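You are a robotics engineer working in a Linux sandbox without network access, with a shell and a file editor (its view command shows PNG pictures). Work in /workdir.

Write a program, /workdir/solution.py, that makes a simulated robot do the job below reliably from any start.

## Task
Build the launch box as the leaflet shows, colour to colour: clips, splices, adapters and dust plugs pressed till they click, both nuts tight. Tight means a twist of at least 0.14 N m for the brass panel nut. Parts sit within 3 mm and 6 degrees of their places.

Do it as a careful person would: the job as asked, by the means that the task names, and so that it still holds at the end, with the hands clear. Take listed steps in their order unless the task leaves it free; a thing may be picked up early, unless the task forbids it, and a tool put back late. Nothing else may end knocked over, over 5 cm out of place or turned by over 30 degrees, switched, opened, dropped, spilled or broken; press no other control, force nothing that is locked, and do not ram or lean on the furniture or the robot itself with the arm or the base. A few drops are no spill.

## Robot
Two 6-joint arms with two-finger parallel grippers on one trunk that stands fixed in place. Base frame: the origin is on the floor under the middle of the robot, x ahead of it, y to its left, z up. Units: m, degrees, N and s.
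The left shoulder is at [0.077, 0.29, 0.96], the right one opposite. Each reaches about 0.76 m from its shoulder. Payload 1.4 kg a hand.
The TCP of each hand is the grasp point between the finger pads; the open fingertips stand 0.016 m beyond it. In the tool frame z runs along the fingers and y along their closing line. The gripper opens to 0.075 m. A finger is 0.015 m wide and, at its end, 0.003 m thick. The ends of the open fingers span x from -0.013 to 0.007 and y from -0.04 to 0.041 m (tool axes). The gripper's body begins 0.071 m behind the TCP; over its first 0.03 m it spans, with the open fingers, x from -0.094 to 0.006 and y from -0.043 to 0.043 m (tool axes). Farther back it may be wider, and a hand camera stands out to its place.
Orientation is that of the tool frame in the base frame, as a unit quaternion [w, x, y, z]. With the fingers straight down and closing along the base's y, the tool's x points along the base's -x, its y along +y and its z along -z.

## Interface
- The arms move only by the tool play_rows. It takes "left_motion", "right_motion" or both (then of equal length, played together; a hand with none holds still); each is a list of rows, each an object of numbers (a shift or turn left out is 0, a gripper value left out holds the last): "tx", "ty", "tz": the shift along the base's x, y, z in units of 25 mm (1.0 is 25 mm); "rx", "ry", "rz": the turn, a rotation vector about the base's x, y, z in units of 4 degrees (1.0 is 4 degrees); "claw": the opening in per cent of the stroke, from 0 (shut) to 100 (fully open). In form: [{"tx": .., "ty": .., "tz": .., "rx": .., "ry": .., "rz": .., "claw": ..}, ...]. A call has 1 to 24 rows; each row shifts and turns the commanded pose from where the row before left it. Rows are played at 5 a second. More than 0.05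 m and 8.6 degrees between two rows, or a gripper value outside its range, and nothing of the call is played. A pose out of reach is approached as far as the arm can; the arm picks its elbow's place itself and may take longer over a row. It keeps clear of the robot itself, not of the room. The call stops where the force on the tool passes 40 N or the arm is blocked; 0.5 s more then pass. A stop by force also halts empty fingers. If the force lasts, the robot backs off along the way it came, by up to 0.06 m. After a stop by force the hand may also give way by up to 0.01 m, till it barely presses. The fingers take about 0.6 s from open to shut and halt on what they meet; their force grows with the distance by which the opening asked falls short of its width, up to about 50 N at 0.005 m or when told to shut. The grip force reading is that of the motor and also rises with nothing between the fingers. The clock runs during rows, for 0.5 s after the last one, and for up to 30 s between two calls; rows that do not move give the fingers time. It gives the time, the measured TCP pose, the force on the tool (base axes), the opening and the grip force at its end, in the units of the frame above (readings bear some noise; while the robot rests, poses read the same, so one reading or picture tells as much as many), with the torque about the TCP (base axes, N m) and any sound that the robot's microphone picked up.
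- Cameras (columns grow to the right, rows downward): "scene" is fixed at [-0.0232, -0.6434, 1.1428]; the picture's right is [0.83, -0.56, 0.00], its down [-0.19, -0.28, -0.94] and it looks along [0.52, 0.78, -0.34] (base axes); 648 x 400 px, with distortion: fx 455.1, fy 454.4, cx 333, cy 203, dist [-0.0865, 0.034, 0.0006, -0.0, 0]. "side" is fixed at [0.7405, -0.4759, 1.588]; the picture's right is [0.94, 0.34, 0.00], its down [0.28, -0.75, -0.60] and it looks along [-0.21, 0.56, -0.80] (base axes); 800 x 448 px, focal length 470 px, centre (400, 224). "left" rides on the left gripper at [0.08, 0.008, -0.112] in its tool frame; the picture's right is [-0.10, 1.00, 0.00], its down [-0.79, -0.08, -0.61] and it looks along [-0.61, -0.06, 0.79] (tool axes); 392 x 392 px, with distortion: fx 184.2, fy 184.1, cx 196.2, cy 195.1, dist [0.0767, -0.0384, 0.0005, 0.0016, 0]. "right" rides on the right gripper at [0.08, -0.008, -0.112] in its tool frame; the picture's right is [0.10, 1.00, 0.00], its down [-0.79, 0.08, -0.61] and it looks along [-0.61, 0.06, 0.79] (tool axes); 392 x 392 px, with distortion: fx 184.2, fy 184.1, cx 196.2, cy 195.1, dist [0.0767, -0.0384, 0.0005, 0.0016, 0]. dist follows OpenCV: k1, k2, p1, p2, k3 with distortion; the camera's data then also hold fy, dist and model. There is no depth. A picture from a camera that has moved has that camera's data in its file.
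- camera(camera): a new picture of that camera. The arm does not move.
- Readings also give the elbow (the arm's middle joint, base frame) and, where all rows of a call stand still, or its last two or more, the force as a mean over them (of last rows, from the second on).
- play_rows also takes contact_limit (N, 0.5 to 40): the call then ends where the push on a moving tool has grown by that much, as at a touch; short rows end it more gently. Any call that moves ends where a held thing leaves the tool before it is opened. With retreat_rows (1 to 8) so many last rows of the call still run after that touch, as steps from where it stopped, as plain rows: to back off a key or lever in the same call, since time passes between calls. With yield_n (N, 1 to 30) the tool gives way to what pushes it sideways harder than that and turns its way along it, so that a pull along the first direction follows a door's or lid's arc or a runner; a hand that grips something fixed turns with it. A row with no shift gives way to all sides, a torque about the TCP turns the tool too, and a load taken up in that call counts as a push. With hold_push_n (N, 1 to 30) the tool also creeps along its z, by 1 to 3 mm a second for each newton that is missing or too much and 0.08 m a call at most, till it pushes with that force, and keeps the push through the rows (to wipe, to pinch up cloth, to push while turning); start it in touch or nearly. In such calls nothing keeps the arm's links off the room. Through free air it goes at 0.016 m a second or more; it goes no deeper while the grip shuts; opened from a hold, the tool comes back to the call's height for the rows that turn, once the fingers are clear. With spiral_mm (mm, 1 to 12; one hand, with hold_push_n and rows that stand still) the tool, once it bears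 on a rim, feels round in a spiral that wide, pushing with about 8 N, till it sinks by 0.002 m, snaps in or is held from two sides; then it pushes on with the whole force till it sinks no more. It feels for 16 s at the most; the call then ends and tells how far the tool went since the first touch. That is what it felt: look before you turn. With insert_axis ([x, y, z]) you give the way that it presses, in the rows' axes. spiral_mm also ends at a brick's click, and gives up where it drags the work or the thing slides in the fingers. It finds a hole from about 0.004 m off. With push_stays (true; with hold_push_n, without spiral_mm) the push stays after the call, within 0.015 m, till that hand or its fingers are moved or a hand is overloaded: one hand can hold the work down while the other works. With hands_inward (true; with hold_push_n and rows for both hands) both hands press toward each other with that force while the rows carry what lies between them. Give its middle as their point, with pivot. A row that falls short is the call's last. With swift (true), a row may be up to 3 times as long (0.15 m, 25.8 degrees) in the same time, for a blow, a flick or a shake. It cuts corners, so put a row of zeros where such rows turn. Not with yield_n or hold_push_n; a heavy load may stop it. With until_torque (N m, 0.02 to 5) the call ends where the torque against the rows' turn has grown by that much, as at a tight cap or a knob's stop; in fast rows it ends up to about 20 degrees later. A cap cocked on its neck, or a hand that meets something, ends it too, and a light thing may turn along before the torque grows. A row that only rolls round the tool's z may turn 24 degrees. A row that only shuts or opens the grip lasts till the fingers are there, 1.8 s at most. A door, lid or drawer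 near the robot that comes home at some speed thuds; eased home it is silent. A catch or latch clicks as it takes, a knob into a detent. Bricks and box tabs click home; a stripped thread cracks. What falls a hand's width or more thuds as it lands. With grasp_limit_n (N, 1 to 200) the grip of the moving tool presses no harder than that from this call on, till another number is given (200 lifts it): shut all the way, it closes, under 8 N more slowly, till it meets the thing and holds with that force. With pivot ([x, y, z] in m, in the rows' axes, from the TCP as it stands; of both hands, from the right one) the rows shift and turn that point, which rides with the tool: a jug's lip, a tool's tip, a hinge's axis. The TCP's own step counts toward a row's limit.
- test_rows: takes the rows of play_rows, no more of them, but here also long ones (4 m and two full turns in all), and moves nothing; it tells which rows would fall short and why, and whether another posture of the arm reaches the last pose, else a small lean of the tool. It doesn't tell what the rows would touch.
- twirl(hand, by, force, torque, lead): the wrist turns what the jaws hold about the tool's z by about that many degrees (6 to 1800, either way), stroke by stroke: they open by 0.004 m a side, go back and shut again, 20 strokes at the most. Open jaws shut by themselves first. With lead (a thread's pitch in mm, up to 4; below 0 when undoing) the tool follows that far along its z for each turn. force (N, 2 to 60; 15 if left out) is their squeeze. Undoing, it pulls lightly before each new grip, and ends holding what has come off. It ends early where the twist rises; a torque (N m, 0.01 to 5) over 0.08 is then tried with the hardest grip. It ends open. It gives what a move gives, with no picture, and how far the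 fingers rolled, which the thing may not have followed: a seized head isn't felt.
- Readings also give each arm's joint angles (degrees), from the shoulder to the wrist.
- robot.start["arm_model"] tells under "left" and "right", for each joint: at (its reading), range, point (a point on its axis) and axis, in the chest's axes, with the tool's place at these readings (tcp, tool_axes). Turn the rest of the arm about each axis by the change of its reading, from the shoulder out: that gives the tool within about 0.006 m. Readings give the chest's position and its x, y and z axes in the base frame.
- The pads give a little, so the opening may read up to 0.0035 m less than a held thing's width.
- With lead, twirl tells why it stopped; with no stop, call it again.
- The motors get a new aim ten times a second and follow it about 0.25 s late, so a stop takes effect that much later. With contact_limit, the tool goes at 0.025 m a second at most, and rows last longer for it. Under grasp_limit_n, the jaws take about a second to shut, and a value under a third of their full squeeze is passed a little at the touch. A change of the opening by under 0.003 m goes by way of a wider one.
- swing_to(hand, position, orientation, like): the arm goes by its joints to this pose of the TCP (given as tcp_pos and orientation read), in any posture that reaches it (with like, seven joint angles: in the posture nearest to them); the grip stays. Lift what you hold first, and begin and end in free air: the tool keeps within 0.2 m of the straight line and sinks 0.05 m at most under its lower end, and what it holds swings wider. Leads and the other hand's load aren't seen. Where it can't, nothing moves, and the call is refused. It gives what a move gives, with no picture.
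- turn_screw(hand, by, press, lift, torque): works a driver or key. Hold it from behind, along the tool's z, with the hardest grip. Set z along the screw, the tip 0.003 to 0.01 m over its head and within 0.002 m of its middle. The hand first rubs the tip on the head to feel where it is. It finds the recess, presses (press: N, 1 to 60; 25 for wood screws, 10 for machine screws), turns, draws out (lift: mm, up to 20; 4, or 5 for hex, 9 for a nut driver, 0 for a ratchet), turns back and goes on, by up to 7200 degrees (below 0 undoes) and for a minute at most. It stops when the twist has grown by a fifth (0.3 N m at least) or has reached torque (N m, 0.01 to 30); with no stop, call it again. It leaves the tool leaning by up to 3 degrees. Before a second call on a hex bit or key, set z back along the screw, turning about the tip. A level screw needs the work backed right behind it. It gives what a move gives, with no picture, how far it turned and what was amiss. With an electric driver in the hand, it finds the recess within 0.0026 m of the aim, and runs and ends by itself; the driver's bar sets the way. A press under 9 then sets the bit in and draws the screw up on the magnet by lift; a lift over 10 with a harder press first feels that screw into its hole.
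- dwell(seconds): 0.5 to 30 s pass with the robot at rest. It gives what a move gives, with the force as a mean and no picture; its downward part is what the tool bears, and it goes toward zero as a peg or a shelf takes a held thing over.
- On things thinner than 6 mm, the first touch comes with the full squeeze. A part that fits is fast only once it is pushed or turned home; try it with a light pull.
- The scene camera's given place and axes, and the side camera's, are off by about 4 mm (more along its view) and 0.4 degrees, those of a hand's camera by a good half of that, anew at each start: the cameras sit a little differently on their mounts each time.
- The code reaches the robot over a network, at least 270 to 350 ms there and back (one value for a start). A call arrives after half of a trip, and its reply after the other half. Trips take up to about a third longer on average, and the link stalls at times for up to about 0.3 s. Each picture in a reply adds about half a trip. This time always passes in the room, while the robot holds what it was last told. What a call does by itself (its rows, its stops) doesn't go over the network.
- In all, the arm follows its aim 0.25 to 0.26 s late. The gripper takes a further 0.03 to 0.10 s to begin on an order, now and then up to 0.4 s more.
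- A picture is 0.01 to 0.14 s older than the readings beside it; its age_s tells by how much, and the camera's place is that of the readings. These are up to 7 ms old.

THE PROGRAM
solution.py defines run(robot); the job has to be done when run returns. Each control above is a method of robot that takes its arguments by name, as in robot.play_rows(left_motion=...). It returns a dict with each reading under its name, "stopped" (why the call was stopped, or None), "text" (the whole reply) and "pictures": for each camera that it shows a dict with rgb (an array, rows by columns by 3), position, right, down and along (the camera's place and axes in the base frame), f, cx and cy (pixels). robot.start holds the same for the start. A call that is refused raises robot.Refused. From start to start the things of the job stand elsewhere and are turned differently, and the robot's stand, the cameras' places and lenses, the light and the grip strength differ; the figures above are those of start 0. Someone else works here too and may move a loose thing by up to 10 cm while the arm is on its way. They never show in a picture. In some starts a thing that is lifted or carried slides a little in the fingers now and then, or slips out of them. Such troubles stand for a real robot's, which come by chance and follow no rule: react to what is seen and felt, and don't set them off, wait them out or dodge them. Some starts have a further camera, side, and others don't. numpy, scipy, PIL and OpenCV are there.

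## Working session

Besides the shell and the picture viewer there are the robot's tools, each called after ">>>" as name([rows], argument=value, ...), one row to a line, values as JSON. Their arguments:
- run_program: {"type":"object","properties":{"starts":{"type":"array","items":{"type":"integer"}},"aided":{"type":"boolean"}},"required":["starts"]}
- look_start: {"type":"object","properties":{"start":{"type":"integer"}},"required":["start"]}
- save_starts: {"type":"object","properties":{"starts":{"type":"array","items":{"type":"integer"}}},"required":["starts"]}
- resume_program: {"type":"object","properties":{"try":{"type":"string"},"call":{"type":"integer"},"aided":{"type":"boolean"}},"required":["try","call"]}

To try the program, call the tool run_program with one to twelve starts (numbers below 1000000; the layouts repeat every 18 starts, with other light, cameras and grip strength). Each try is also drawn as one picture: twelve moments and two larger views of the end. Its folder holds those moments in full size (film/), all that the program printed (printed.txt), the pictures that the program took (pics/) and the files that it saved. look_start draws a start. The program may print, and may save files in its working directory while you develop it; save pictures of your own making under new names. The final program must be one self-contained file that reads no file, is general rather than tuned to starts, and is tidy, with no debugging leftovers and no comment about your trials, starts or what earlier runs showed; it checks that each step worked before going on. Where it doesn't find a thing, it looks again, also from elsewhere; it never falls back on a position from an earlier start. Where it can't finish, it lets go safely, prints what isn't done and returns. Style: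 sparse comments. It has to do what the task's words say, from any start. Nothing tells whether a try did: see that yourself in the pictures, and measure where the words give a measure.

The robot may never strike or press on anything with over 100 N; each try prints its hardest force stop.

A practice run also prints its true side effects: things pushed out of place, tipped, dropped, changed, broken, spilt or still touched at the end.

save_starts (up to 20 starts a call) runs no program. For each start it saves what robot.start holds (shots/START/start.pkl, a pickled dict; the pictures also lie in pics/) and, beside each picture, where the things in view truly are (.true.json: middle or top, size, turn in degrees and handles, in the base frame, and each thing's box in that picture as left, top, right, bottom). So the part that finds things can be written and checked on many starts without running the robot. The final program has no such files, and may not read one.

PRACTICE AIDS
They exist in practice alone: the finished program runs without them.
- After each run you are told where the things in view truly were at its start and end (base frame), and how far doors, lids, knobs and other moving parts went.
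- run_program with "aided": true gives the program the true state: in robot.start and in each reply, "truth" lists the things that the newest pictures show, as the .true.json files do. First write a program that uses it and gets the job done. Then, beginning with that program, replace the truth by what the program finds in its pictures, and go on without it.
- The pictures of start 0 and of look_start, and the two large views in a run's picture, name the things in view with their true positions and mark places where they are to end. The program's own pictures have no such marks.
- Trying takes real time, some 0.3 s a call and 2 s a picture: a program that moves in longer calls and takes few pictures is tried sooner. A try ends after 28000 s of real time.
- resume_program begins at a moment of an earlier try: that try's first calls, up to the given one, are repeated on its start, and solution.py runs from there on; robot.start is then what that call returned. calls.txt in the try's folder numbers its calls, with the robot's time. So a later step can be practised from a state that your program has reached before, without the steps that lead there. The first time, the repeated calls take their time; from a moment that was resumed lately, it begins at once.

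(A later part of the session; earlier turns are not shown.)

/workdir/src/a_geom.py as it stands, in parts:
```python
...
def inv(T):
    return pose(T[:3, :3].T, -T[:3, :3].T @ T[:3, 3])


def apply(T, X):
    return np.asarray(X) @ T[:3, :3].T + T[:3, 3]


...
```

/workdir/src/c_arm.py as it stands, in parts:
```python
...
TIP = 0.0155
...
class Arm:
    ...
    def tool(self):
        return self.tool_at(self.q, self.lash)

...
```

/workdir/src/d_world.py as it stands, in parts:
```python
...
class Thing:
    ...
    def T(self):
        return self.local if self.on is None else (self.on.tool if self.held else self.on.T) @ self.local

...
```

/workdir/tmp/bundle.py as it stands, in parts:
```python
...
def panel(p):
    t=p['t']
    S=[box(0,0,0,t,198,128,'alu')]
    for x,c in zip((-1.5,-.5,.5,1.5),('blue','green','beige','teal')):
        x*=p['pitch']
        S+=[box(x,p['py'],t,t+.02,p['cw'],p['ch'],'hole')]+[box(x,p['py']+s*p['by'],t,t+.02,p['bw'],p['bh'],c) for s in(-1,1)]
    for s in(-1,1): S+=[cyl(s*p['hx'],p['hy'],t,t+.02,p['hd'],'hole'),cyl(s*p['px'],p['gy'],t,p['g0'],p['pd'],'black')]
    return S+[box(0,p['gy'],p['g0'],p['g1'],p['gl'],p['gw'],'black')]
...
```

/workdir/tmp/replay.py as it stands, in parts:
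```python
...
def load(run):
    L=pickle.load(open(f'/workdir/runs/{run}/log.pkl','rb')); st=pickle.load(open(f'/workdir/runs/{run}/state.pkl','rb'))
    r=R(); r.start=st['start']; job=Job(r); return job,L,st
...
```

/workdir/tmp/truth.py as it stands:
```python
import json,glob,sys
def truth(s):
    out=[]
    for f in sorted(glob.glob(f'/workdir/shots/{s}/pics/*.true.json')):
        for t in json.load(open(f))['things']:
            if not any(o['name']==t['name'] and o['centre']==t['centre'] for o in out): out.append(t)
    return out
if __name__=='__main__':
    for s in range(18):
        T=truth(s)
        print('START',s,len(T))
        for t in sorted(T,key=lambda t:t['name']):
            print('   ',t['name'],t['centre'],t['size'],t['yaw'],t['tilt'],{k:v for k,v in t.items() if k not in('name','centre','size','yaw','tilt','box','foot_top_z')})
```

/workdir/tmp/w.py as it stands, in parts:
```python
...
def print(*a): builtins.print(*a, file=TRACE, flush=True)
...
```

```bash
cd /workdir; sed -n 1,430p src/g_job.py
```

```text
# ---------------------------------------------------------------- the job

NEWTONS = dict(case=6.0, panel=2.0)
CLOSE_UP, OVERVIEW = (0.18, 0.22, 0.27, 0.32), (0.28, 0.32)
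POISE = 7 * MM
TIGHT = 0.18
TRIES = 12
FINE = dict(joints=(0, 3, 4, 5), later=(1,))
CLICKING = ('clip', 'splice', 'adapter', 'plug')


def tolerances(shift, tilt, yaw):
    return 1 / np.r_[[shift * MM] * 3, rad([tilt, tilt, yaw])]


class Job:
    """The left arm fits all parts; the right one brings those that lie out of its reach."""

    def __init__(self, robot):
        self.rig, self.bench = Rig(), Bench()
        self.left, self.right = Arm(robot, 'left', self.rig), Arm(robot, 'right', self.rig)
        self.active, self.setbacks = None, 0
        self.todo, self.fitted = list(STEPS), {}
        self.rng = np.random.default_rng(0)

    # ------------------------------------------------------------ moving about and looking

    def park(self, arm):
        rest = READY - FREE[0] * SIGN[arm.side] * rad(50)
        arm.sweep(route(self.bench, arm, arm.tool_at(rest, 0), STROKE), STROKE)

    def travel(self, arm, goal, opening=None):
        if self.active is not arm:
            self.park(self.left if arm is self.right else self.right)
            self.active = arm
        stops = route(self.bench, arm, goal, max(arm.width, opening or 0))
        sag = (arm.lag - arm.stiction)[:, 0]
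        arm.sweep([q + sag for q in stops], opening, 0.03 if arm.load else 0.045)

    def look_at(self, arm, target, distances=CLOSE_UP, unlike=None):
        for T in viewpoints(self.bench, arm, target, distances, unlike):
            self.travel(arm, T, STROKE)
            return arm.look()
        return None

    def arms_for(self, X):
        return sorted((self.left, self.right), key=lambda a: norm(X - a.base) - 0.1 * (a is self.left and norm(X - a.base) < 0.62))

    def scan(self, arm):
        """Views that between them show the arm's side of the table twice."""
        X = CELLS[::4, ::4].reshape(-1, 3)
        X = X[(abs(X[:, 0] - 0.52) < 0.23) & (abs(X[:, 1] - 0.13) < 0.55) & (SIGN[arm.side] * (X[:, 1] - 0.04) < 0)]
        need, near = np.full(len(X), 2), np.exp(-(norm(X[:, None] - X, axis=2) / 0.1) ** 2)
        for _ in range(14):
            gain = (need > 0) * (near @ np.maximum(need, 0))
            if gain.max() < 5:
                return
            target = X[np.argmax(gain * self.rng.uniform(0.8, 1, len(X)) / (0.5 + norm(X - arm.tool[:3, 3], axis=1)))]
            view = self.look_at(arm, target, OVERVIEW)
            need[norm(X - target, axis=1) < 0.03] = 0
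            if view:
                yield view
                eye, view.hidden = view.T[:3, 3], grown(view.hand, 10)
                need -= view.shows(view.pixel(X), 12) & (norm(X - eye, axis=1) < 0.38) & self.bench.open_to(eye, X, 0.02)

    def calibrate(self, arm, count):
        views, taken = [], 0
        for _ in range(3):
            for T in calibration_poses(arm, self.bench.case.centre, max(count - taken, 2), self.rng):
                self.travel(arm, T, STROKE)
                views.append(arm.look())
                taken += self.bench.calibrate(views[-1])
            if taken >= count - 1:
                return views
        raise Trouble(f'the {arm.side} hand does not see the case well')

    def survey(self):
        bench, views = self.bench, []
        for arm in (self.left, self.right):
            for view in self.scan(arm):
                bench.calibrate(view)
                views.append(view)
            if bench.case.local is not None:
                views += self.calibrate(arm, 7)
        if len(bench.frames) < 2:
            raise Trouble('the case or the panel is not to be seen')
        for view in views:
            view.arm.locate(view)
        for frame in bench.frames:
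            frame.put(self.rig.place(frame.kind))
        bench.measure(views)
        bench.chart(views)
        for view in views:
            bench.notice(view)

    def search(self):
        """Looks over the whole table again, pausing after each view."""
        self.bench.strays = []
        for arm in sorted((self.left, self.right), key=lambda a: a is not self.active):
            for view in self.scan(arm):
                for frame in self.bench.frames[1 if self.bench.shut else 0:]:
                    self.bench.track(view, frame, least=200)
                self.bench.notice(view)
                yield view

    def locate(self, frame):
        """Takes a good look at case or panel; returns its pose as seen."""
        tried = np.full(3, np.inf)
        for _ in itertools.chain([None], self.search(), self.search()):
            if norm(frame.centre - tried) > 0.01:
                arm, view, tried = self.arms_for(frame.centre)[0], None, frame.centre
                top = max(f.hull[:, 2].max() for f in self.bench.frames if f.spacing(frame.centre) < 0)
                for _ in range(3):
                    view = self.look_at(arm, np.r_[frame.centre[:2], top], (0.22, 0.27, 0.32), view)
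                    T = view and self.bench.track(view, frame)
                    if T is not None:
                        self.bench.notice(view)
                        return T
        raise Trouble(f'the {frame.kind} is not to be seen')

    def inspect(self, part):
        """Takes two close looks at a part and its neighbours; forgets it if it is not there."""
        bench, centre = self.bench, part.centre
        for arm in self.arms_for(centre):
            first = self.look_at(arm, centre)
            second = first and self.look_at(arm, centre, unlike=first)
            if second:
                for view in (first, second):
                    bench.notice(view)
                if part in bench.parts and bench.identify(part, [first, second]):
                    for other in bench.loose:
                        if not other.known and other.spacing(part.centre) < part.girth + 0.035:
                            bench.identify(other, [first, second])
                    return True
                break
        if part in bench.parts:
            bench.parts.remove(part)
            if second and bench.blob_of(second, part):
                bench.strays.append((part.hue, centre))
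        return False

    def find(self, step):
        bench = self.bench
        if step.kind == 'panel':
            self.locate(bench.panel)
            return bench.panel
        for searches in range(3):
            for _ in self.search() if searches else [None]:
                for _ in range(8):
                    likely = [p for p in bench.loose if p.hue == step.hue and p.doubt(step.kind) < 4 + 2 * searches]
                    if not likely:
                        break
                    part = min(likely, key=lambda p: p.doubt(step.kind) + 3 * norm(p.centre - self.left.base))
                    if self.inspect(part) and part.kind == step.kind:
                        return part
            for part in bench.loose:
                part.known &= part.hue != step.hue or not searches
        raise Trouble(f'no loose {step.kind} of that colour is to be seen')

    # ------------------------------------------------------------ picking and placing

    def line_up(self, arm, goal):
        if arm.q[2] < rad(80):
            arm.relax()
        arm.settle(goal, weight=tolerances(0.7, 1.5, 2), tolerance=1.3, tries=3, **FINE)

    def lower(self, arm, goal):
        """From poised to the goal; returns how far above it the hand has stayed."""
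        self.line_up(arm, goal)
        for most in (0.03, 8 * MM, 4 * MM):
            height = arm.tool[2, 3] - goal[2, 3]
            if height < -1.5 * MM or 0.9 * MM < height < most:
                arm.dip(height - 0.2 * MM)
        return arm.tool[2, 3] - goal[2, 3]

    def land(self, arm, goal):
        """From poised to a goal at which hand or load should meet the table; tells whether it was felt."""
        self.line_up(arm, goal)
        return arm.touch_down([np.clip(arm.tool[2, 3] - goal[2, 3], 0, 0.02) + 2 * MM, 3.5 * MM])

    def poise(self, arm, goal, grip=np.eye(4)):
        """Brings the hand to where a dip ends at the goal."""
        above = arm.above(goal @ inv(grip), POISE)
        arm.glide(above)
        arm.settle(above @ grip, grip, tolerances(3, 4, 6), tries=3)

    def sight(self, arm, thing):
        """Corrects a thing's pose by a new look, which must show it about where it was."""
        before, view = thing.T, arm.look()
        if thing.kind in SHAPE:
            hidden = not self.bench.in_plain_sight(view.T[:3, 3], thing.centre, 4 * MM)
            seen = hidden or self.bench.correct(view, thing) or view.steepness(thing.centre) < 0.22
        else:
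            seen = self.bench.track(view, thing, least=60) is not None
        if not seen or apart(before, thing.T, 0.012, 15) > 1:
            self.bench.notice(view)
            raise Trouble(f'the {thing.kind} is not where it was')

    def rise(self, arm, height=0.035):
        goal = shifted(arm.tool, UP * min(height, TABLE + 0.13 - arm.tool[2, 3]))
        if goal[2, 3] - arm.tool[2, 3] > 5 * MM:
            arm.glide(goal, free_air=False)
        if goal[2, 3] - arm.tool[2, 3] > 0.012:
            arm.dip(arm.tool[2, 3] - goal[2, 3])
        arm.clear = True

    def approach(self, arm, thing, tool, opening):
        """Poises the hand over a thing, looking twice on the way; returns the tool's pose, corrected."""
        relative, tips = inv(thing.T) @ tool, apply(tool, [[0, y * opening / 2, TIP] for y in (-1, 0, 1)])
        near = [t for t in self.bench.things if t is thing or t.spacing(tips).min() < 0.018]
        over = max(t.hull[:, 2].max() for t in near) + 0.018 - tips[1, 2]
        hover = shifted(tool, UP * over)
        self.travel(arm, hover if arm.strain(hover) < np.inf else arm.above(tool, over), opening)
        self.sight(arm, thing)
        goal = arm.within_reach(thing.T @ relative)
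        if abs(gap(arm.tool, goal)[:3] @ goal[:3, 1]) > 2.5 * MM or len(near) > 1:
            arm.glide(shifted(goal, UP * over))
        self.poise(arm, goal)
        self.sight(arm, thing)
        return arm.within_reach(thing.T @ relative)

    def descend(self, arm, thing, goal, opening):
        """From poised down to the grasp; returns by how much the hand has missed it, inf if it is held up."""
        tips = apply(goal, fingers_at(opening))[:, 2].min() - TABLE - thing.lift
        landing = thing.grounded and tips < 2.5 * MM
        if landing:
            landed = self.land(arm, shifted(goal, -UP * tips))
            stay = arm.tool[2, 3] - goal[2, 3]
        else:
            landed, stay = False, self.lower(arm, goal)
        if stay > 3.5 * MM:
            return np.inf
        if landed or landing and stay + tips < 0:
            thing.put(shifted(thing.T, UP * (stay + tips)))
            return 0.0
        arm.settle(goal, weight=tolerances(1.5, 90, 4), tries=1, joints=(0, 5))
        arm.relax()
        miss = gap(goal, arm.tool)[:3]
        return max(abs(miss @ goal[:3, 1]), abs(miss[2])) if thing.kind in SHAPE else 0.0

    def close_on(self, arm, thing, grasp):
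        thing.failed.append(grasp.tool)
        relative, small = inv(thing.T) @ grasp.tool, thing.kind in SHAPE
        for tolerance in (3 * MM, 3 * MM, 8 * MM):
            goal = self.approach(arm, thing, thing.T @ relative, grasp.opening)
            if self.descend(arm, thing, goal, grasp.opening) < tolerance:
                break
            self.rise(arm)
        else:
            raise Trouble(f'the fingers do not get down beside the {thing.kind}')
        arm.grip(0, grasp_limit_n=35 if small else 200)
        least, most = grasp.width, grasp.width
        if small and not grasp.square:
            least, most = min(hold.width for hold in HOLDS[thing.kind]) * MM, thing.form.size[:2].max()
        if not max(0.5 * least, least - 6 * MM) < arm.width < most + 1.5 * MM:
            raise Trouble(f'the fingers have missed the {thing.kind}')
        thing.failed = []

    def take(self, arm, thing, grasp):
        self.close_on(arm, thing, grasp)
        view = arm.look()
        if thing.kind in SHAPE:
            thing.put(pinched(thing, arm.tool, grasp.grip))
            if view.steepness(thing.centre) > 0.3:
                self.bench.correct(view, thing, turning=arm.width > 0.03)
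        else:
            self.bench.track(view, thing, least=60, search=False)
        thing.origin, thing.local, thing.on = thing.T, inv(arm.tool) @ thing.T, arm
        thing.depth = self.depth_in_hand(view, thing)
        arm.load, arm.weight, arm.held_width = thing, NEWTONS.get(thing.kind, 0.0), arm.width
        self.rise(arm)
        self.feel(arm)

    def feel(self, arm):
        if arm.width < 0.5 * arm.held_width:
            raise Trouble(f'the {arm.load.kind} has slipped out')

    def let_go(self, arm, by):
        arm.relax()
        arm.grip(min(arm.width + by, STROKE))
        self.rise(arm)

    def release(self, arm, on=None, local=None):
        """Opens the hand and lifts it off; the load stays where it is, or in its seat on a frame."""
        thing = arm.load
        thing.local, thing.on = thing.T if on is None else local, on
        arm.load, arm.weight = None, 0.0
        self.let_go(arm, 0.008 if on else 0.012)

    def depth_in_hand(self, view, part):
        """How far along the tool's z the view has a held part; nan if it is not made out."""
        kept = part.local
        seen = part.kind in SHAPE and self.bench.refit(view, part, rise=3, turns=[])
        depth, part.local = apply(part.local, part.form.middle)[2], kept
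        return depth if seen else np.nan

    def set_down(self, arm, goal):
        bench, thing = self.bench, arm.load
        tool = goal @ inv(thing.local)
        self.travel(arm, shifted(tool, UP * 0.04))
        self.feel(arm)
        bench.notice(arm.look())
        footprint = apply(goal, outline(thing))
        if any(t.spacing(footprint).min() < 4 * MM for t in bench.loose):
            raise Trouble(f'the place for the {thing.kind} is not free')
        tool = shifted(tool, UP * (TABLE - apply(tool, np.r_[apply(thing.local, thing.form.hull), FINGER_PAIR, BODY])[:, 2].min()))
        arm.glide(arm.above(tool, POISE), free_air=not arm.weight)
        if arm.weight:
            arm.weight = 0.0
            arm.glide(tool, free_air=False)
        self.land(arm, tool)
        self.release(arm)
        thing.put(flat(*thing.T[:2, 3], yaw_of(thing.T)) if tilt_of(thing.T) < rad(25) else shifted(thing.T, -UP * thing.lift))

    def make_way(self, thing, grasp):
        """Moves a part that lies on the thing or hinders the grasp; tells whether there was one."""
        riders = [p for p in self.bench.loose if p is not thing and p.known and p.lift > thing.lift + 4 * MM
                  and clearance(p.centre[None] - UP * (p.centre[2] - TABLE - p.lift), thing, 0.01) < 6 * MM]
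        other = riders[0] if riders else grasp.blocker
        if other and self.inspect(other):
            self.shift(other, aside=True, patient=False)
        return other is not None

    def rake(self, part):
        """Draws a part nearer that lies too far out to be gripped."""
        arm = self.arms_for(part.centre)[0]
        self.land(arm, self.approach(arm, part, raking(self.bench, arm, part), 0.0))
        inward = 0.035 * unit((arm.base - part.centre) * [1, 1, 0])
        arm.glide(shifted(arm.tool, inward - UP * 3 * MM), 0.005, False)
        self.rise(arm)
        part.put(shifted(part.T, 0.5 * inward))
        part.failed = []

    def shift(self, thing, aside=False, patient=True):
        """Sets a thing down where the left arm can work with it; a patient shift first clears the way."""
        bench = self.bench
        holds = [(arm, g) for arm in (self.left, self.right) for g in grasps(bench, arm, thing, 40)]
        reach = min(norm((thing.centre - arm.base)[:2]) for arm in (self.left, self.right))
        bearable = 24 if reach < 0.719 else 7
        if thing.kind in SHAPE and reach > 0.69 and all(g.cost > bearable and not g.blocker for _, g in holds):
            return self.rake(thing)
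        move = transfer(bench, self.left, holds, thing, self.rng, aside)
        if patient and self.make_way(thing, move.grasp):
            return
        if thing.kind not in SHAPE:
            relative = inv(thing.T) @ move.grasp.tool
            self.clear(Thing('place', T=move.goal, form=thing.form), thing)
            move = move._replace(grasp=move.grasp._replace(tool=thing.T @ relative))
        self.take(move.arm, thing, move.grasp)
        self.set_down(move.arm, move.goal)
        if thing.kind not in SHAPE and raised_by(thing, self.locate(thing)) > 8 * MM:
            with bench.keeping_off(Thing('place', T=thing.T, form=thing.form)) as place:
                self.shift(thing)
            bench.notice(self.look_at(self.left, place.centre, OVERVIEW) or self.left.look())

    def clear(self, place, owner):
        bench = self.bench
        with bench.keeping_off(place):
            for _ in range(12):
                blocking = [t for t in bench.loose + [bench.panel] if t is not owner and not t.on
                            and place.spacing(apply(t.T, outline(t))).min() < 0.012]
                if not blocking:
                    return
                if blocking[0] is bench.panel:
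                    self.locate(bench.panel)
                if blocking[0] is bench.panel or self.inspect(blocking[0]):
                    self.shift(blocking[0], aside=True)
        raise Trouble(f'no place can be cleared for the {owner.kind}')

    def slide_case(self):
        """Slides the shut case back within reach by the panel's handle."""
        bench, arm, case = self.bench, self.left, self.bench.case
        spots, costs = places(bench, case, self.rng, False)
        costs += norm(spots[:, :2] - case.T[:2, 3], axis=1) / 0.01 + abs(wrap(spots[:, 2] - yaw_of(case.T))) / rad(5)
        goal = flat(*spots[costs.argmin()])
        self.clear(Thing('place', T=goal, form=CASE), case)
        self.locate(case)
        options = [(g.cost + arm.strain(goal @ inv(case.T) @ g.tool), g) for g in grasps(bench, arm, bench.panel, 20, True)]
        if not options:
            raise Trouble('the handle is out of reach')
        self.close_on(arm, bench.panel, min(options, key=lambda o: o[0])[1])
        grip = inv(arm.tool) @ case.T
        aim = goal @ inv(grip)
        for _ in range(6):
            arm.glide(aim, 0.005, False)
            miss = (goal - arm.tool @ grip)[:3, 3] * [1, 1, 0]
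            if norm(miss) < 5 * MM:
                break
            aim = shifted(aim, miss * min(1.0, 0.015 / norm(miss)))
        case.put(flat(*(arm.tool @ grip)[:2, 3], yaw_of(arm.tool @ grip)))
        self.let_go(arm, 0.012)

    def case_at_hand(self):
        seats = apply(self.bench.case.T, [s.seat[:3, 3] for s in self.todo])
        reach = norm((seats - self.left.base)[:, :2], axis=1)
        return abs(reach - 0.395).max() < (0.085 if self.bench.shut else 0.07)

    def retrieve_panel(self):
        """Gets a panel that has slipped or stuck back on the table."""
        bench = self.bench
        for _ in range(6):
            T = self.locate(bench.panel)
            if raised_by(bench.panel, T) < 8 * MM:
                bench.panel.local, bench.panel_astray = flat(*T[:2, 3], yaw_of(T)), False
                return
            self.shift(bench.panel)
        raise Trouble('the panel does not lie flat')

    def bring_case(self):
        bench = self.bench
        if bench.panel_astray:
            self.retrieve_panel()
        self.locate(bench.case)
        for _ in range(4):
            if self.case_at_hand():
                return
            if bench.shut:
                self.slide_case()
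            else:
                self.shift(bench.case)
            self.locate(bench.case)
        raise Trouble('the case does not get within reach')

    def prepare(self):
        """Brings the case to hand and calibrates the left arm there."""
        self.bring_case()
        for frame in self.bench.frames:
            self.rig.reset(frame.kind, frame.T)
        for view in self.calibrate(self.left, 5):
            self.bench.notice(view)
```

```bash
cd /workdir; for s in 313 308 310 314 316; do echo == $s; grep -B2 -A0 "missed the panel" runs/038_start$s/trace.txt | cut -c1-150 | grep -v "^--" | grep take; done; cat tmp/replay.py | head -60; cat tmp/w.py | head -80
```

```text
== 313
  265 #163     take left panel/None(536,401,-0.9 y-29 t32) G(c5.0 p20 o29)
  402 #241     take left panel/None(534,397,-1.2 y-29 t32) G(c6.3 p43 o29)
  423 #255     take left panel/None(533,396,-0.9 y-29 t33) G(c7.4 pnan o29)
  578 #345     take left panel/None(533,395,0.3 y-29 t32) G(c12.7 p36 o29)
  599 #358     take left panel/None(531,393,-0.9 y-28 t33) G(c12.2 p10 o29)
  640 #384     take left panel/None(531,394,-0.3 y-28 t32) G(c19.1 p10 o29)
  665 #402     take left panel/None(531,393,-1.2 y-25 t33) G(c20.0 p36 o29)
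== 308
  534 #349     take left panel/None(472,295,0.7 y-4 t25) G(c2.5 p10 o29)
== 310
  310 #206     take left panel/None(536,355,-3.3 y166 t19) G(c1.0 p20 o29)
== 314
  289 #173     take left panel/None(490,366,-0.1 y-158 t21) G(c1.5 p10 o29)
  317 #191     take left panel/None(491,365,-0.1 y-155 t21) G(c2.5 p36 o29)
== 316
  380 #240     take left panel/None(518,465,1.0 y70 t22) G(c3.0 pnan o29)
  503 #309     take left panel/None(520,468,0.5 y69 t22) G(c2.1 p28 o29)
import sys, pickle, importlib.util, numpy as np, cv2
sys.path.insert(0,'/workdir/tmp')
from truth import truth
import glob
src='\n\n\n'.join(open(f).read() for f in sorted(glob.glob('/workdir/src/[a-h]_*.py')))
open('/tmp/S_replay.py','w').write(src)
spec = importlib.util.spec_from_file_location('S', '/tmp/S_replay.py'); S = importlib.util.module_from_spec(spec); sys.modules['S'] = S; spec.loader.exec_module(S)
from S import *
np.set_printoptions(precision=2, suppress=True, linewidth=200)
class R: pass
def load(run):
    L=pickle.load(open(f'/workdir/runs/{run}/log.pkl','rb')); st=pickle.load(open(f'/workdir/runs/{run}/state.pkl','rb'))
    r=R(); r.start=st['start']; job=Job(r); return job,L,st
def mkview(job,l):
    v=View(l['pic']); v.arm=getattr(job,l['h']); v.q,v.lash,v.width=l['q'],l['lash'],l['width']; v.arm.locate(v); return v
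def all_truth(L,s=None):
    out=[]
    for l in L:
        for t in l.get('truth') or []:
            if not any(o['name']==t['name'] and norm(np.array(o['centre'])-t['centre'])<.01 for o in out): out.append(t)
    return out
def thue(t):
    w=t['name'].split(); return CLASS.get(w[0]) or {'hub':RED,'mechanical':PURPLE}.get(w[0])
class Stub(Arm):
    def __init__(s, tool): s._t = tool; s.load = None
    tool = property(lambda s: s._t)
def logs(run): return pickle.load(open(f'/workdir/runs/{run}/log.pkl','rb'))
def scene(l):
    v = View(l['pic']); v.T, v.tool, v.width = l['T'], l['tool'], l['width']
    v.fingers = v.covered([apply(v.tool, X) for X in hand_pieces(v.width + 1.5 * MM)]); v.hand = v.hidden = grown(v.fingers, 3)
    b = Bench(); arm = Stub(v.tool); v.arm = arm
    for kind, hue, T, on in l['things']:
        t = getattr(b, kind) if kind in ('case', 'panel') else Thing(kind, hue); t.known = True
        if kind not in ('case', 'panel'): b.parts.append(t)
        t.on = arm if on == 'held' else getattr(b, on) if on else None
        t.local = T if t.on is None else inv(v.tool if on == 'held' else t.on.T) @ T
        if on == 'held': arm.load = t
    return b, v, arm
U6 = np.repeat([MM, rad(1)], 3)
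def resurvey(run, verbose=False):
    s = int(run.split('start')[1]); r = R(); r.start = pickle.load(open(f'/workdir/shots/{s}/start.pkl', 'rb')); job = Job(r); b = job.bench; views = []
    L = logs(run); n = next((i for i, l in enumerate(L) if 'things' in l and len(l['things']) > 5), len(L))
    for i, l in enumerate(L[:min(n, 36)]):
        v = mkview(job, l); ok = b.calibrate(v); views.append(v)
        if verbose: print(i, l['h'], l['tag'], ok, [(k, round(sc, 2)) for k, M, sc in l.get('spot', [])])
    for v in views: v.arm.locate(v)
    for f in b.frames: f.put(job.rig.place(f.kind))
    b.measure(views); b.chart(views)
    for i, v in enumerate(views):
        old = list(b.parts); b.notice(v)
        for p in b.parts:
            if p not in old: p.born = i
    return job, views, L
def overlay(b, view, k=2):
    img = cv2.resize(np.uint8(view.rgb), None, fx=k, fy=k, interpolation=cv2.INTER_CUBIC)
    def dots(uv, c):
        for u, v in (uv + .5) * k - .5: cv2.circle(img, (int(u * 16), int(v * 16)), 10, c, -1, cv2.LINE_AA, 4)
    for f in b.frames:
        try: dots(view.pixel(apply(f.T, visible_edges(view, b.model(f), inv(view.T) @ f.T)[0])), (0, 255, 0))
        except Exception: pass
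# ---- development run
import functools, builtins
TRACE = sys.stdout if 'fake' in os.getcwd() else open('trace.txt', 'w')
def print(*a): builtins.print(*a, file=TRACE, flush=True)
def brief(t):
    if t is None or t.local is None: return '-'
    return '%s/%s(%.0f,%.0f,%.1f y%.0f t%.0f)' % (t.kind, t.hue, *(t.centre[:2] * 1e3), t.lift * 1e3, deg(yaw_of(t.T)), deg(tilt_of(t.T)))
DEPTH = [0]
def traced(name):
    f = getattr(Job, name)
    @functools.wraps(f)
    def g(job, *a, **k):
        r = job.left.robot; t0 = time.process_time()
        args = ' '.join(x.name if isinstance(x, Step) else brief(x) if isinstance(x, Thing) else x.side if isinstance(x, Arm) else 'G(c%.1f p%.0f o%.0f)' % (x.cost, deg(np.arccos(-x.tool[2, 2])), x.opening * 1e3) if isinstance(x, Grasp) else '' for x in a)
        print('%5.0f #%d %s%s %s' % (r.t, r.n, ' ' * DEPTH[0], name, args)); DEPTH[0] += 1
        if name in ('do', 'search', 'set_down', 'shift', 'inspect') and (len(NT) >= MAXT[0] or r.t > MAXT[1]): raise Enough()
        if name == 'do':
            r.tag = a[0].name; save(job, 'st_%d' % r.n)
        try: out = f(job, *a, **k)
        finally: DEPTH[0] -= 1
        if name == 'inspect': print('         ', ' ' * DEPTH[0], '->', out, brief(a[0]))
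        if name == 'take': print('         ', ' ' * DEPTH[0], '-> width %.1f' % (a[0].width * 1e3), 'grip', untwist(inv(a[2].grip) @ a[1].local) / np.repeat([MM, rad(1)], 3))
        if name == 'survey': print('  case', brief(job.bench.case), 'panel', brief(job.bench.panel), '\n  ', ' '.join(brief(p) for p in job.bench.parts + job.bench.fixtures))
        return out
    setattr(Job, name, g)
for n in 'survey bring_case locate inspect take set_down shift clear fit tighten do slide_case rake'.split(): traced(n)
def register():
    if 'S' not in sys.modules or sys.modules['S'].Job is not Job:
        import types
        m = sys.modules['S'] = types.ModuleType('S'); m.__dict__.update(globals())
        for v in list(globals().values()):
            if isinstance(v, type) and v.__module__ == __name__: v.__module__ = 'S'
def save(job, name):
    register(); r = job.left.robot
    for a in (job.left, job.right): a.robot = None
    try: pickle.dump(job, open(name + '.pkl', 'wb'))
    except Exception as e: print('save failed', e)
    for a in (job.left, job.right): a.robot = r
def touched(job, step, aim, mouth, touches, sunk):
    arm = job.left; D = inv(mouth) @ touches[-1] @ arm.load.local
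    R = touches[-1][:3, :3].T; off = R @ (touches[-1] @ arm.load.local - mouth)[:3, 3] / MM; rd = touches[-1][:3, :3].T @ getattr(job.bench, step.frame).T[:3, :3].T @ unit((arm.tool[:3, 3] - arm.base) * [1, 1, 0])
    print('         touch %d aim' % len(touches), (R @ (aim - mouth)[:3, 3] / MM)[:2], 'at', off[:2], 'out', rd[:2], 'rot', deg(rotvec(D[:3, :3])), 'sunk %.1f' % (sunk / MM), 'F', arm.force, 'J6 %.0f' % deg(arm.q[5]))
Job.touched = touched
def stroked(job, nut, angle, reply): print('         stroke %.0f total %.0f Tz %.2f' % (deg(angle), deg(angle + nut.turned), reply['left_torque'][2]), 'F', np.array(reply['left_force']), (reply['stopped'] or '')[11:40])
Job.stroked = stroked
_dih = Job.depth_in_hand
def dih(job, view, part):
    d = _dih(job, view, part)
    if sys._getframe(1).f_code.co_name == 'fit' and part.kind in SHAPE and abs(d - part.depth) > 2e-3: print('         slid %.1f' % ((d - part.depth) * 1e3), 'pic', view.index)
    return d
Job.depth_in_hand = dih
_ca = Job.came_along
def ca(job, *a):
    out = _ca(job, *a)
    if out: print('         CAME ALONG')
    return out
Job.came_along = ca
def run(robot):
    r = Spy(robot)
    if RESUME:
        register(); job = pickle.load(open('/workdir/runs/%s/%s.pkl' % RESUME, 'rb')); r.n = int(RESUME[1][3:]); r.t = robot.start.get('time', 0); MAXT[1] += r.t
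        for a in (job.left, job.right): a.robot = r
    else: job = Job(r)
    JOB.append(job)
    try: (PLAN or Job.build)(job)
    except Enough: print('ENOUGH')
    except Exception: print(traceback.format_exc())
    finally:
        print('END t %.0f calls %d cpu %.0f pics %d' % (r.t, r.n, time.process_time(), len(LOG)))
        builtins.print('troubles', len(NT), 'last', r.tag)
        pickle.dump(LOG, open('log.pkl', 'wb'))
JOB = []
PLAN = RESUME = None
def overlay(job, view, k=2):
    img = cv2.resize(np.uint8(view.rgb), None, fx=k, fy=k, interpolation=cv2.INTER_CUBIC); b = job.bench
    def dots(uv, c):
        for u, v in (uv + .5) * k - .5: cv2.circle(img, (int(u * 16), int(v * 16)), 10, c, -1, cv2.LINE_AA, 4)
    for f in b.frames:
        try: dots(view.pixel(apply(f.T, visible_edges(view, b.model(f), inv(view.T) @ f.T)[0])), (0, 255, 0))
        except Exception: pass
```

```bash
cd /workdir; sed -n 168,182p runs/038_start313/calls.txt | cut -c1-250; cat tmp/mont.py | head -20; python3 - <<'E'
import cv2, numpy as np
fs=['313/trouble_179','313/trouble_250','313/trouble_272','308/','310/','314/','316/']
import glob
ims=[]
for s,ns in ((313,[179,250,272]),):
    for n in ns: ims.append(cv2.imread(f'/workdir/runs/038_start{s}/trouble_{n}.png'))
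for s in (308,310,314,316): print(s, sorted(glob.glob(f'/workdir/runs/038_start{s}/trouble*')))
print([i.shape for i in ims])
cv2.imwrite('/workdir/tmp/a.png', np.vstack([cv2.resize(i,None,fx=0.6,fy=0.6) for i in ims]))
E
```

```text
168 275.3 s play_rows
169 275.6 s camera
170 276.9 s swing_to
171 278.0 s swing_to
172 279.0 s swing_to
173 280.1 s swing_to
174 281.1 s swing_to
175 282.1 s swing_to
176 283.2 s swing_to
177 284.2 s swing_to
178 285.4 s play_rows
179 285.8 s camera
180 287.0 s swing_to
181 288.3 s play_rows
182 289.9 s play_rows
import cv2,numpy as np,sys
def mont(ims,out,cols=3,s=1.0):
    ims=[cv2.imread(i) if isinstance(i,str) else i for i in ims]
    ims=[cv2.resize(i,None,fx=s,fy=s,interpolation=cv2.INTER_CUBIC) for i in ims]
    h=max(i.shape[0] for i in ims); w=max(i.shape[1] for i in ims)
    rows=(len(ims)+cols-1)//cols
    g=np.zeros((rows*h,cols*w,3),np.uint8)
    for k,i in enumerate(ims):
        g[k//cols*h:k//cols*h+i.shape[0],k%cols*w:k%cols*w+i.shape[1]]=i
    cv2.imwrite(out,g)
if __name__=='__main__':
    mont(sys.argv[4:],sys.argv[1],int(sys.argv[2]),float(sys.argv[3]))
308 ['/workdir/runs/038_start308/trouble_189.png', '/workdir/runs/038_start308/trouble_234.png', '/workdir/runs/038_start308/trouble_297.png', '/workdir/runs/038_start308/trouble_361.png', '/workdir/runs/038_start308/trouble_418.png']
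310 ['/workdir/runs/038_start310/trouble_203.png', '/workdir/runs/038_start310/trouble_218.png', '/workdir/runs/038_start310/trouble_281.png', '/workdir/runs/038_start310/trouble_410.png']
314 ['/workdir/runs/038_start314/trouble_170.png', '/workdir/runs/038_start314/trouble_186.png', '/workdir/runs/038_start314/trouble_200.png', '/workdir/runs/038_start314/trouble_305.png', '/workdir/runs/038_start314/trouble_360.png']
316 ['/workdir/runs/038_start316/trouble_181.png', '/workdir/runs/038_start316/trouble_237.png', '/workdir/runs/038_start316/trouble_252.png', '/workdir/runs/038_start316/trouble_318.png', '/workdir/runs/038_start316/trouble_388.png', '/workdir/runs/038_start316/trouble_91.png']
[(784, 784, 3), (784, 784, 3), (784, 784, 3)]
```

View /workdir/tmp/a.png

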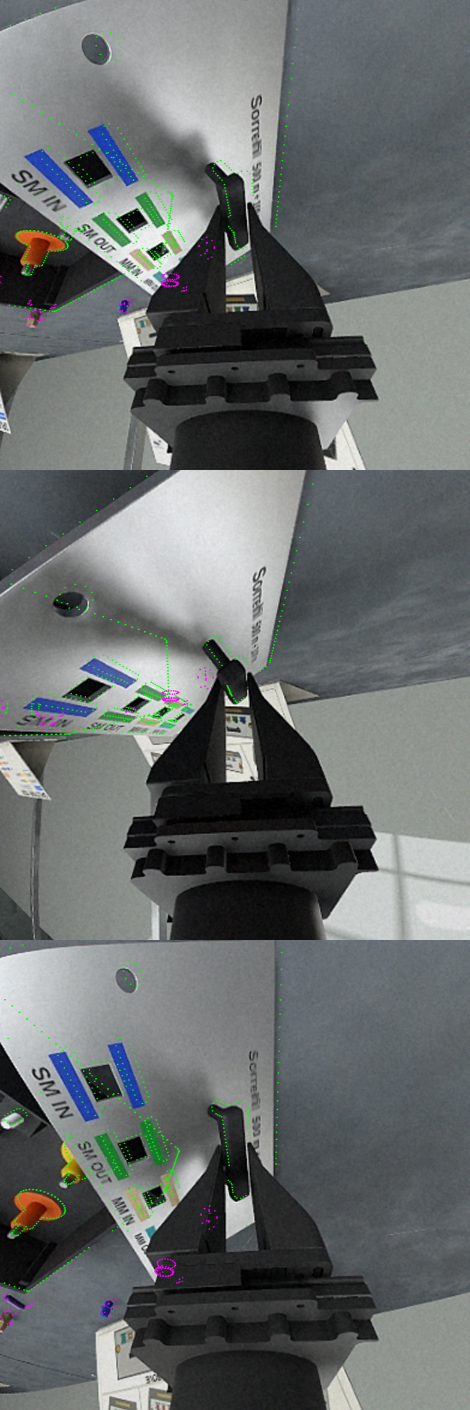

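```bash
cd /workdir/tmp; cat > t99.py <<'E'
from replay import *
for s,ns in ((313,[179,250,272,353,369,397,412]),(308,[361]),(310,[218]),(314,[186,200]),(316,[252,318])):
    for n in ns:
        job=pickle.load(open(f'/workdir/runs/038_start{s}/tr_{n}.pkl','rb')); a=job.left; P=job.bench.panel.T
        print(s,n,'width %.1f'%(a.width*1e3),'closing in panel',P[:3,:3].T@a.tool[:3,1],'tip',apply(inv(P)@a.tool,[0,0,TIP])*1e3)
E
python3 t99.py; grep -n "PANEL = \|def panel_model\|handle" ../src/*.py | head
```

```text
313 179 width 16.3 closing in panel [0.01 0.85 0.53] tip [ 2.7  14.08 14.02]
313 250 width 16.1 closing in panel [0.   0.84 0.54] tip [ 6.21 14.07 17.83]
313 272 width 16.3 closing in panel [-0.    0.84  0.55] tip [ 0.35 15.6  15.38]
313 353 width 16.1 closing in panel [0.   0.84 0.54] tip [ 5.26 14.3  17.26]
313 369 width 16.3 closing in panel [-0.01  0.83  0.55] tip [ 1.4  16.92 14.67]
313 397 width 16.3 closing in panel [-0.04  0.84  0.54] tip [ 2.36 17.25 14.57]
313 412 width 16.1 closing in panel [-0.    0.84  0.55] tip [ 5.38 13.75 17.45]
308 361 width 16.0 closing in panel [ 0.09  0.92 -0.38] tip [ 0.2  12.26 14.37]
310 218 width 14.8 closing in panel [ 0.03 -0.98  0.18] tip [-2.17 14.59 13.18]
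314 186 width 15.6 closing in panel [ 0.05 -0.95  0.3 ] tip [-1.37 13.28 11.99]
314 200 width 15.3 closing in panel [ 0.07 -0.96  0.27] tip [-5.04 15.77 16.31]
316 252 width 15.4 closing in panel [ 0.07  0.95 -0.3 ] tip [-0.17 13.55 14.69]
316 318 width 15.4 closing in panel [ 0.07  0.95 -0.29] tip [ 4.45 12.73 16.5 ]
../src/d_world.py:4:CASE, PANEL = Model(case_solids()), Model(panel_solids())
../src/d_world.py:6:SEATED_PANEL = Model(panel_solids(), raised(case_solids(), -LEDGE))
../src/g_job.py:371:        """Slides the shut case back within reach by the panel's handle."""
../src/g_job.py:380:            raise Trouble('the handle is out of reach')
```

```bash
cd /workdir; sed -n '430,$p' src/g_job.py
```

```text
            self.bench.notice(view)

    def fetch(self, step):
        """Gets the step's part into the left hand, held so that it can go into its seat."""
        bench, arm = self.bench, self.left
        for _ in range(9):
            thing = self.find(step)
            grasp = direct(bench, arm, thing, step)
            if grasp is None:
                self.shift(thing)
            elif not self.make_way(thing, grasp):
                if thing is bench.panel:
                    self.travel(arm, shifted(bench.case.T @ step.seat @ inv(grasp.grip), UP * 0.035), STROKE)
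                    self.seat_frame(bench.case)
                return self.take(arm, thing, grasp)
        raise Trouble(f'the {step.kind} does not get within reach')

    # ------------------------------------------------------------ fitting

    def seat_frame(self, frame, view=None):
        """The pose of case or panel as the left hand sees it from where it is."""
        arm = self.left
        if arm.load is self.bench.panel:
            M, score, _ = self.bench.spot(view or arm.look(), arm.load, [3 * MM] * 3 + [rad(3)] * 3, 60, False)
            if score < 0.58:
                raise Trouble('the panel has moved in the fingers')
            arm.load.local = arm.mount() @ M
            return frame.T
        before = frame.T
        F = self.bench.track(view or arm.look(), frame, least=60)
        if F is None or apart(before, F, 0.02, 12) > 1:
            raise Trouble(f'the {frame.kind} is not where it was')
        return F

    def fit(self, step):
        """Feels for the seat with light touches, guided by the camera, and sends the part home."""
        arm, frame = self.left, getattr(self.bench, step.frame)
        thing, entry = arm.load, ENTRY[step.kind] * MM
        seat = seating(self.bench, arm, step, thing.local, arm.width, SCRAPING)[1]
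        if seat is None:
            raise Trouble(f'the seat of the {step.kind} is out of reach')
        mouth = shifted(seat, UP * entry)
        over = max(0.02, TABLE + 0.064 - (frame.T @ mouth)[2, 3])
        self.travel(arm, shifted(frame.T @ mouth, UP * over) @ inv(thing.local))
        self.feel(arm)
        view = arm.look()
        slid = self.depth_in_hand(view, thing) - thing.depth
        if slid > 2.5 * MM:
            thing.local = shifted(thing.local, UP * slid)
        F = self.seat_frame(frame, view)
        if over > 0.025:
            arm.glide(shifted(F @ mouth, UP * over) @ inv(thing.local))
        weight = tolerances(0.35, *((1.0, 0.25) if thing.kind == 'panel' else (1.3, 5 if thing.form.lathed else 1.2)))
        touches, deep, poised, arm.clicked = [], 0, False, False
        for attempt in range(14):
            tried = [(T @ thing.local - mouth)[:2, 3] / MM for T in touches]
            aim = shifted(mouth, np.r_[next_offset(tried, PLAY[step.kind]), 0] * MM)
            if not poised:
                self.poise(arm, F @ aim, thing.local)
            # The first joint has much backlash, so a turn of it is checked by another look.
            for _ in range(3):
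                F, before = self.seat_frame(frame), arm.q[0]
                arm.settle(F @ aim, thing.local, weight, 1.0, 4, **FINE)
                if abs(arm.q[0] - before) < rad(0.06) or arm.weight:
                    break
            arm.dip(thing.T[2, 3] - (F @ aim)[2, 3] + (0.012 if arm.weight else 0.007), thing.local)
            view = arm.look()
            F = self.seat_frame(frame, view)
            touches.append(inv(F) @ arm.tool)
            sunk = (mouth - touches[-1] @ thing.local)[2, 3]
            self.touched(step, aim, mouth, touches, sunk)
            if self.send_home(step, F @ seat, sunk, attempt):
                return self.leave(step, seat)
            self.feel(arm)
            if step.kind == 'panel' and self.bench.sight_stud(view, rad(0.45) * (attempt % 7) * (-1) ** attempt):
                F, touches = frame.T, []
            poised = self.back_off(F @ mouth)
            if step.kind in CLICKING and self.came_along(frame, seat):
                return self.leave(step, seat)
            deep += sunk > 0.7 * entry
            if step.kind in CLICKING and (attempt and sunk < -3 * MM or deep > 3):
                raise Trouble(f'the {step.kind} sits badly in the fingers')
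            if -0.01 < sunk < 2.5 * MM and not attempt and step.kind not in ('splice', 'panel'):
                ray = unit(thing.local[:3, 3] - arm.camera[:3, 3])
                thing.local = shifted(thing.local, -sunk * (0.7 * ray / ray[2] if sunk > -2.5 * MM else UP))
        raise Trouble(f'the {step.kind} does not go in')

    def leave(self, step, seat):
        arm, thing, clicked = self.left, self.left.load, self.left.clicked
        self.release(arm, getattr(self.bench, step.frame), shifted(seat, UP * ENTRY['nut'] * MM * (step.kind == 'nut')))
        if clicked and not arm.clicked:
            thing.local, thing.on = thing.T, None
            raise Trouble(f'the {step.kind} has popped out again')
        self.fitted[step.name] = thing

    def touched(self, *a):
        pass

    def back_off(self, mouth):
        """Lifts the part off its seat; tells whether it is still poised over it."""
        arm = self.left
        for _ in range(3):
            height = arm.load.T[2, 3] - mouth[2, 3]
            if height < 3.5 * MM:
                arm.dip(height - 0.8 * POISE, arm.load.local)
        miss = arm.correction(mouth, arm.load.local, tolerances(1, 1, 90), (), (1,))[1]
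        return norm(miss / [4 * MM, 4 * MM, 1, 0.04, 0.04, 9]) < 1

    def came_along(self, frame, seat):
        """Tells whether the frame has risen with the part, which then went home unheard, and presses both down again."""
        arm, view = self.left, self.left.look()
        M, score, _ = max((self.bench.spot(view, frame, UNSTEADY, 60, False, rise * MM) for rise in (0, 7, 14)), key=lambda f: f[1])
        if score > 0.5 and ((view.T @ M - frame.T) @ seat)[2, 3] < 4 * MM:
            return False
        arm.clicked = True
        arm.dip((arm.load.T - frame.T @ seat)[2, 3], arm.load.local)
        arm.push(15)
        arm.relax()
        return arm.clicked

    def holds_fast(self):
        """Tries the held part with a light pull."""
        arm = self.left
        arm.relax()
        before = arm.tool[2, 3]
        arm.dip(-6 * MM, arm.load.local)
        fast = arm.tool[2, 3] - before < 2.5 * MM
        if fast:
            arm.relax()
        return fast

    def send_home(self, step, seat, sunk, attempt):
        arm, thing = self.left, self.left.load

        def short():
            return thing.T[2, 3] - seat[2, 3]

        if step.kind == 'nut':
            start = shifted(arm.tool, -UP * 4 * MM)
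            axis = thing.T[:3, 3]
            arm.roll(start, -STROKE_ANGLE, axis)
            if self.holds_fast():
                return True
            arm.roll(shifted(turned(start, -UP * STROKE_ANGLE, axis), UP * 0.014), STROKE_ANGLE, axis)
            return False
        if step.kind in ('spool', 'panel'):
            if sunk > 2.5 * MM:
                arm.weight = 0.0
                arm.glide(shifted(arm.tool, -UP * short()), free_air=False)
                arm.weight = NEWTONS.get(step.kind, 0.0)
            return short() < (2 * MM if step.kind == 'panel' else 0.012)
        if sunk > 2 * MM or step.kind in ('clip', 'splice') and (attempt < 4 or sunk > MM):
            for force in (15, 25):
                if not arm.clicked and (force == 15 or short() < 0.6 * ENTRY[step.kind] * MM + MM):
                    arm.push(force)
        arm.relax()
        return arm.clicked

    def tighten(self, step):
        """Runs a started nut down in long strokes and, once it resists, proves its twist in short ones."""
        arm, nut = self.left, self.fitted[step.name]
        idle, firm = [0.085], 0

        def start_at(F, yaw):
            return hand_at((F @ nut.local)[:3, 3] + UP * 8 * MM, yaw, 0)

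        def off_start(yaw):
            q = arm.solve(start_at(self.bench.case.T, yaw))
            return np.inf if q is None else abs(q[5] - STROKE_START)

        yaw = min(rad(range(0, 360, 3)), key=off_start)
        self.travel(arm, shifted(start_at(self.bench.case.T, yaw), UP * 0.025), 0.036)
        self.poise(arm, start_at(self.seat_frame(self.bench.case), yaw))
        for _ in range(24):
            F = self.seat_frame(self.bench.case)
            start, axis = start_at(F, yaw), (F @ nut.local)[:3, 3]
            arm.settle(start, weight=tolerances(1.2, 2, 10), tries=2)
            arm.relax()
            arm.grip(0, grasp_limit_n=28 + 3 * firm)
            if arm.width < 0.016:
                self.bench.parts.remove(self.fitted.pop(step.name))
                raise Trouble('the nut has come off its stud')
            before = arm.q[5]
            reply = arm.roll(start, -rad(40) if firm else -STROKE_ANGLE, axis, until_torque=0.6 if firm else 0.28)
            angle, torque = arm.q[5] - before, reply['left_torque'][2]
            self.stroked(nut, angle, reply)
            nut.turned += angle
            nut.local = shifted(step.seat, UP * ENTRY['nut'] * MM * max(0.0, 1 - nut.turned / THREAD))
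            resistance = torque - np.median(idle)
            if firm and resistance > TIGHT or firm == 5:
                return self.let_go(arm, 0.015)
            firm = firm + 1 if reply['stopped'] or resistance > 0.09 else 0
            idle += [torque] * (not firm)
            arm.relax()
            arm.grip(0.036)
            arm.roll(turned(start, -UP * angle, axis), angle, axis, pace=0.12, swift=True)
        raise Trouble('the nut does not get tight')

    def stroked(self, *a):
        pass

    def check_panel(self):
        bench, view = self.bench, self.left.look()
        M, score, _ = bench.spot(view, bench.panel, UNSTEADY, 60, False)
        T = view.T @ M
        if score > 0.58 and raised_by(bench.panel, T) > (LEDGE + 4) * MM:
            bench.panel.on, bench.panel.local, bench.panel_astray = None, T, True
            del self.fitted[PANEL_STEP.name]
            raise Trouble('the panel is not down on its ledges')

    # ------------------------------------------------------------ the whole

    def do(self, step):
        if self.setbacks in (3, 6):
            self.bench.chart(list(self.search()))
        if self.setbacks or not self.case_at_hand():
            self.bring_case()
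        if step.name not in self.fitted:
            self.fetch(step)
            self.fit(step)
        if step.kind == 'panel':
            self.check_panel()
        if step.kind == 'nut':
            self.tighten(step)

    def recover(self):
        """Frees both hands, setting down what they hold."""
        for arm in (self.left, self.right):
            thing = arm.load
            if thing:
                arm.grip(0)
                if arm.width < 0.5 * arm.held_width:
                    fallen = thing is self.bench.panel
                    thing.local, thing.on = flat(*thing.T[:2, 3], yaw_of(thing.T), TABLE + fallen * RIM * MM), None
                    self.bench.panel_astray |= fallen
                    arm.load, arm.weight = None, 0.0
                else:
                    self.rise(arm)
                    goal, grasp = thing.origin, Grasp(0, arm.tool, thing.local, arm.width + 0.012, arm.width)
                    with contextlib.suppress(Trouble):
                        goal = transfer(self.bench, self.left, [(arm, grasp)], thing, self.rng).goal
                    self.set_down(arm, goal)
            if arm.tool[2, 3] < TABLE + 0.11 and not arm.clear:
                self.let_go(arm, max(0.008, 0.02 - arm.width))

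    def persist(self, action, *arguments):
        for attempt in range(TRIES):
            self.setbacks = attempt
            try:
                self.recover()
                return action(*arguments)
            except Trouble as trouble:
                if attempt == TRIES - 1:
                    print(f'Giving up: {trouble}.')
                    raise
                print(f'Trying again: {trouble}.')

    def withdraw(self):
        for arm in (self.left, self.right):
            self.park(arm)

    def build(self):
        try:
            self.persist(self.survey)
            self.persist(self.prepare)
            while self.todo:
                self.persist(self.do, self.todo[0])
                self.todo.pop(0)
        except Trouble:
            print('Not done:', ', '.join(step.name for step in self.todo))
        with contextlib.suppress(Trouble):
            self.persist(self.withdraw)


def run(robot):
    Job(robot).build()
```

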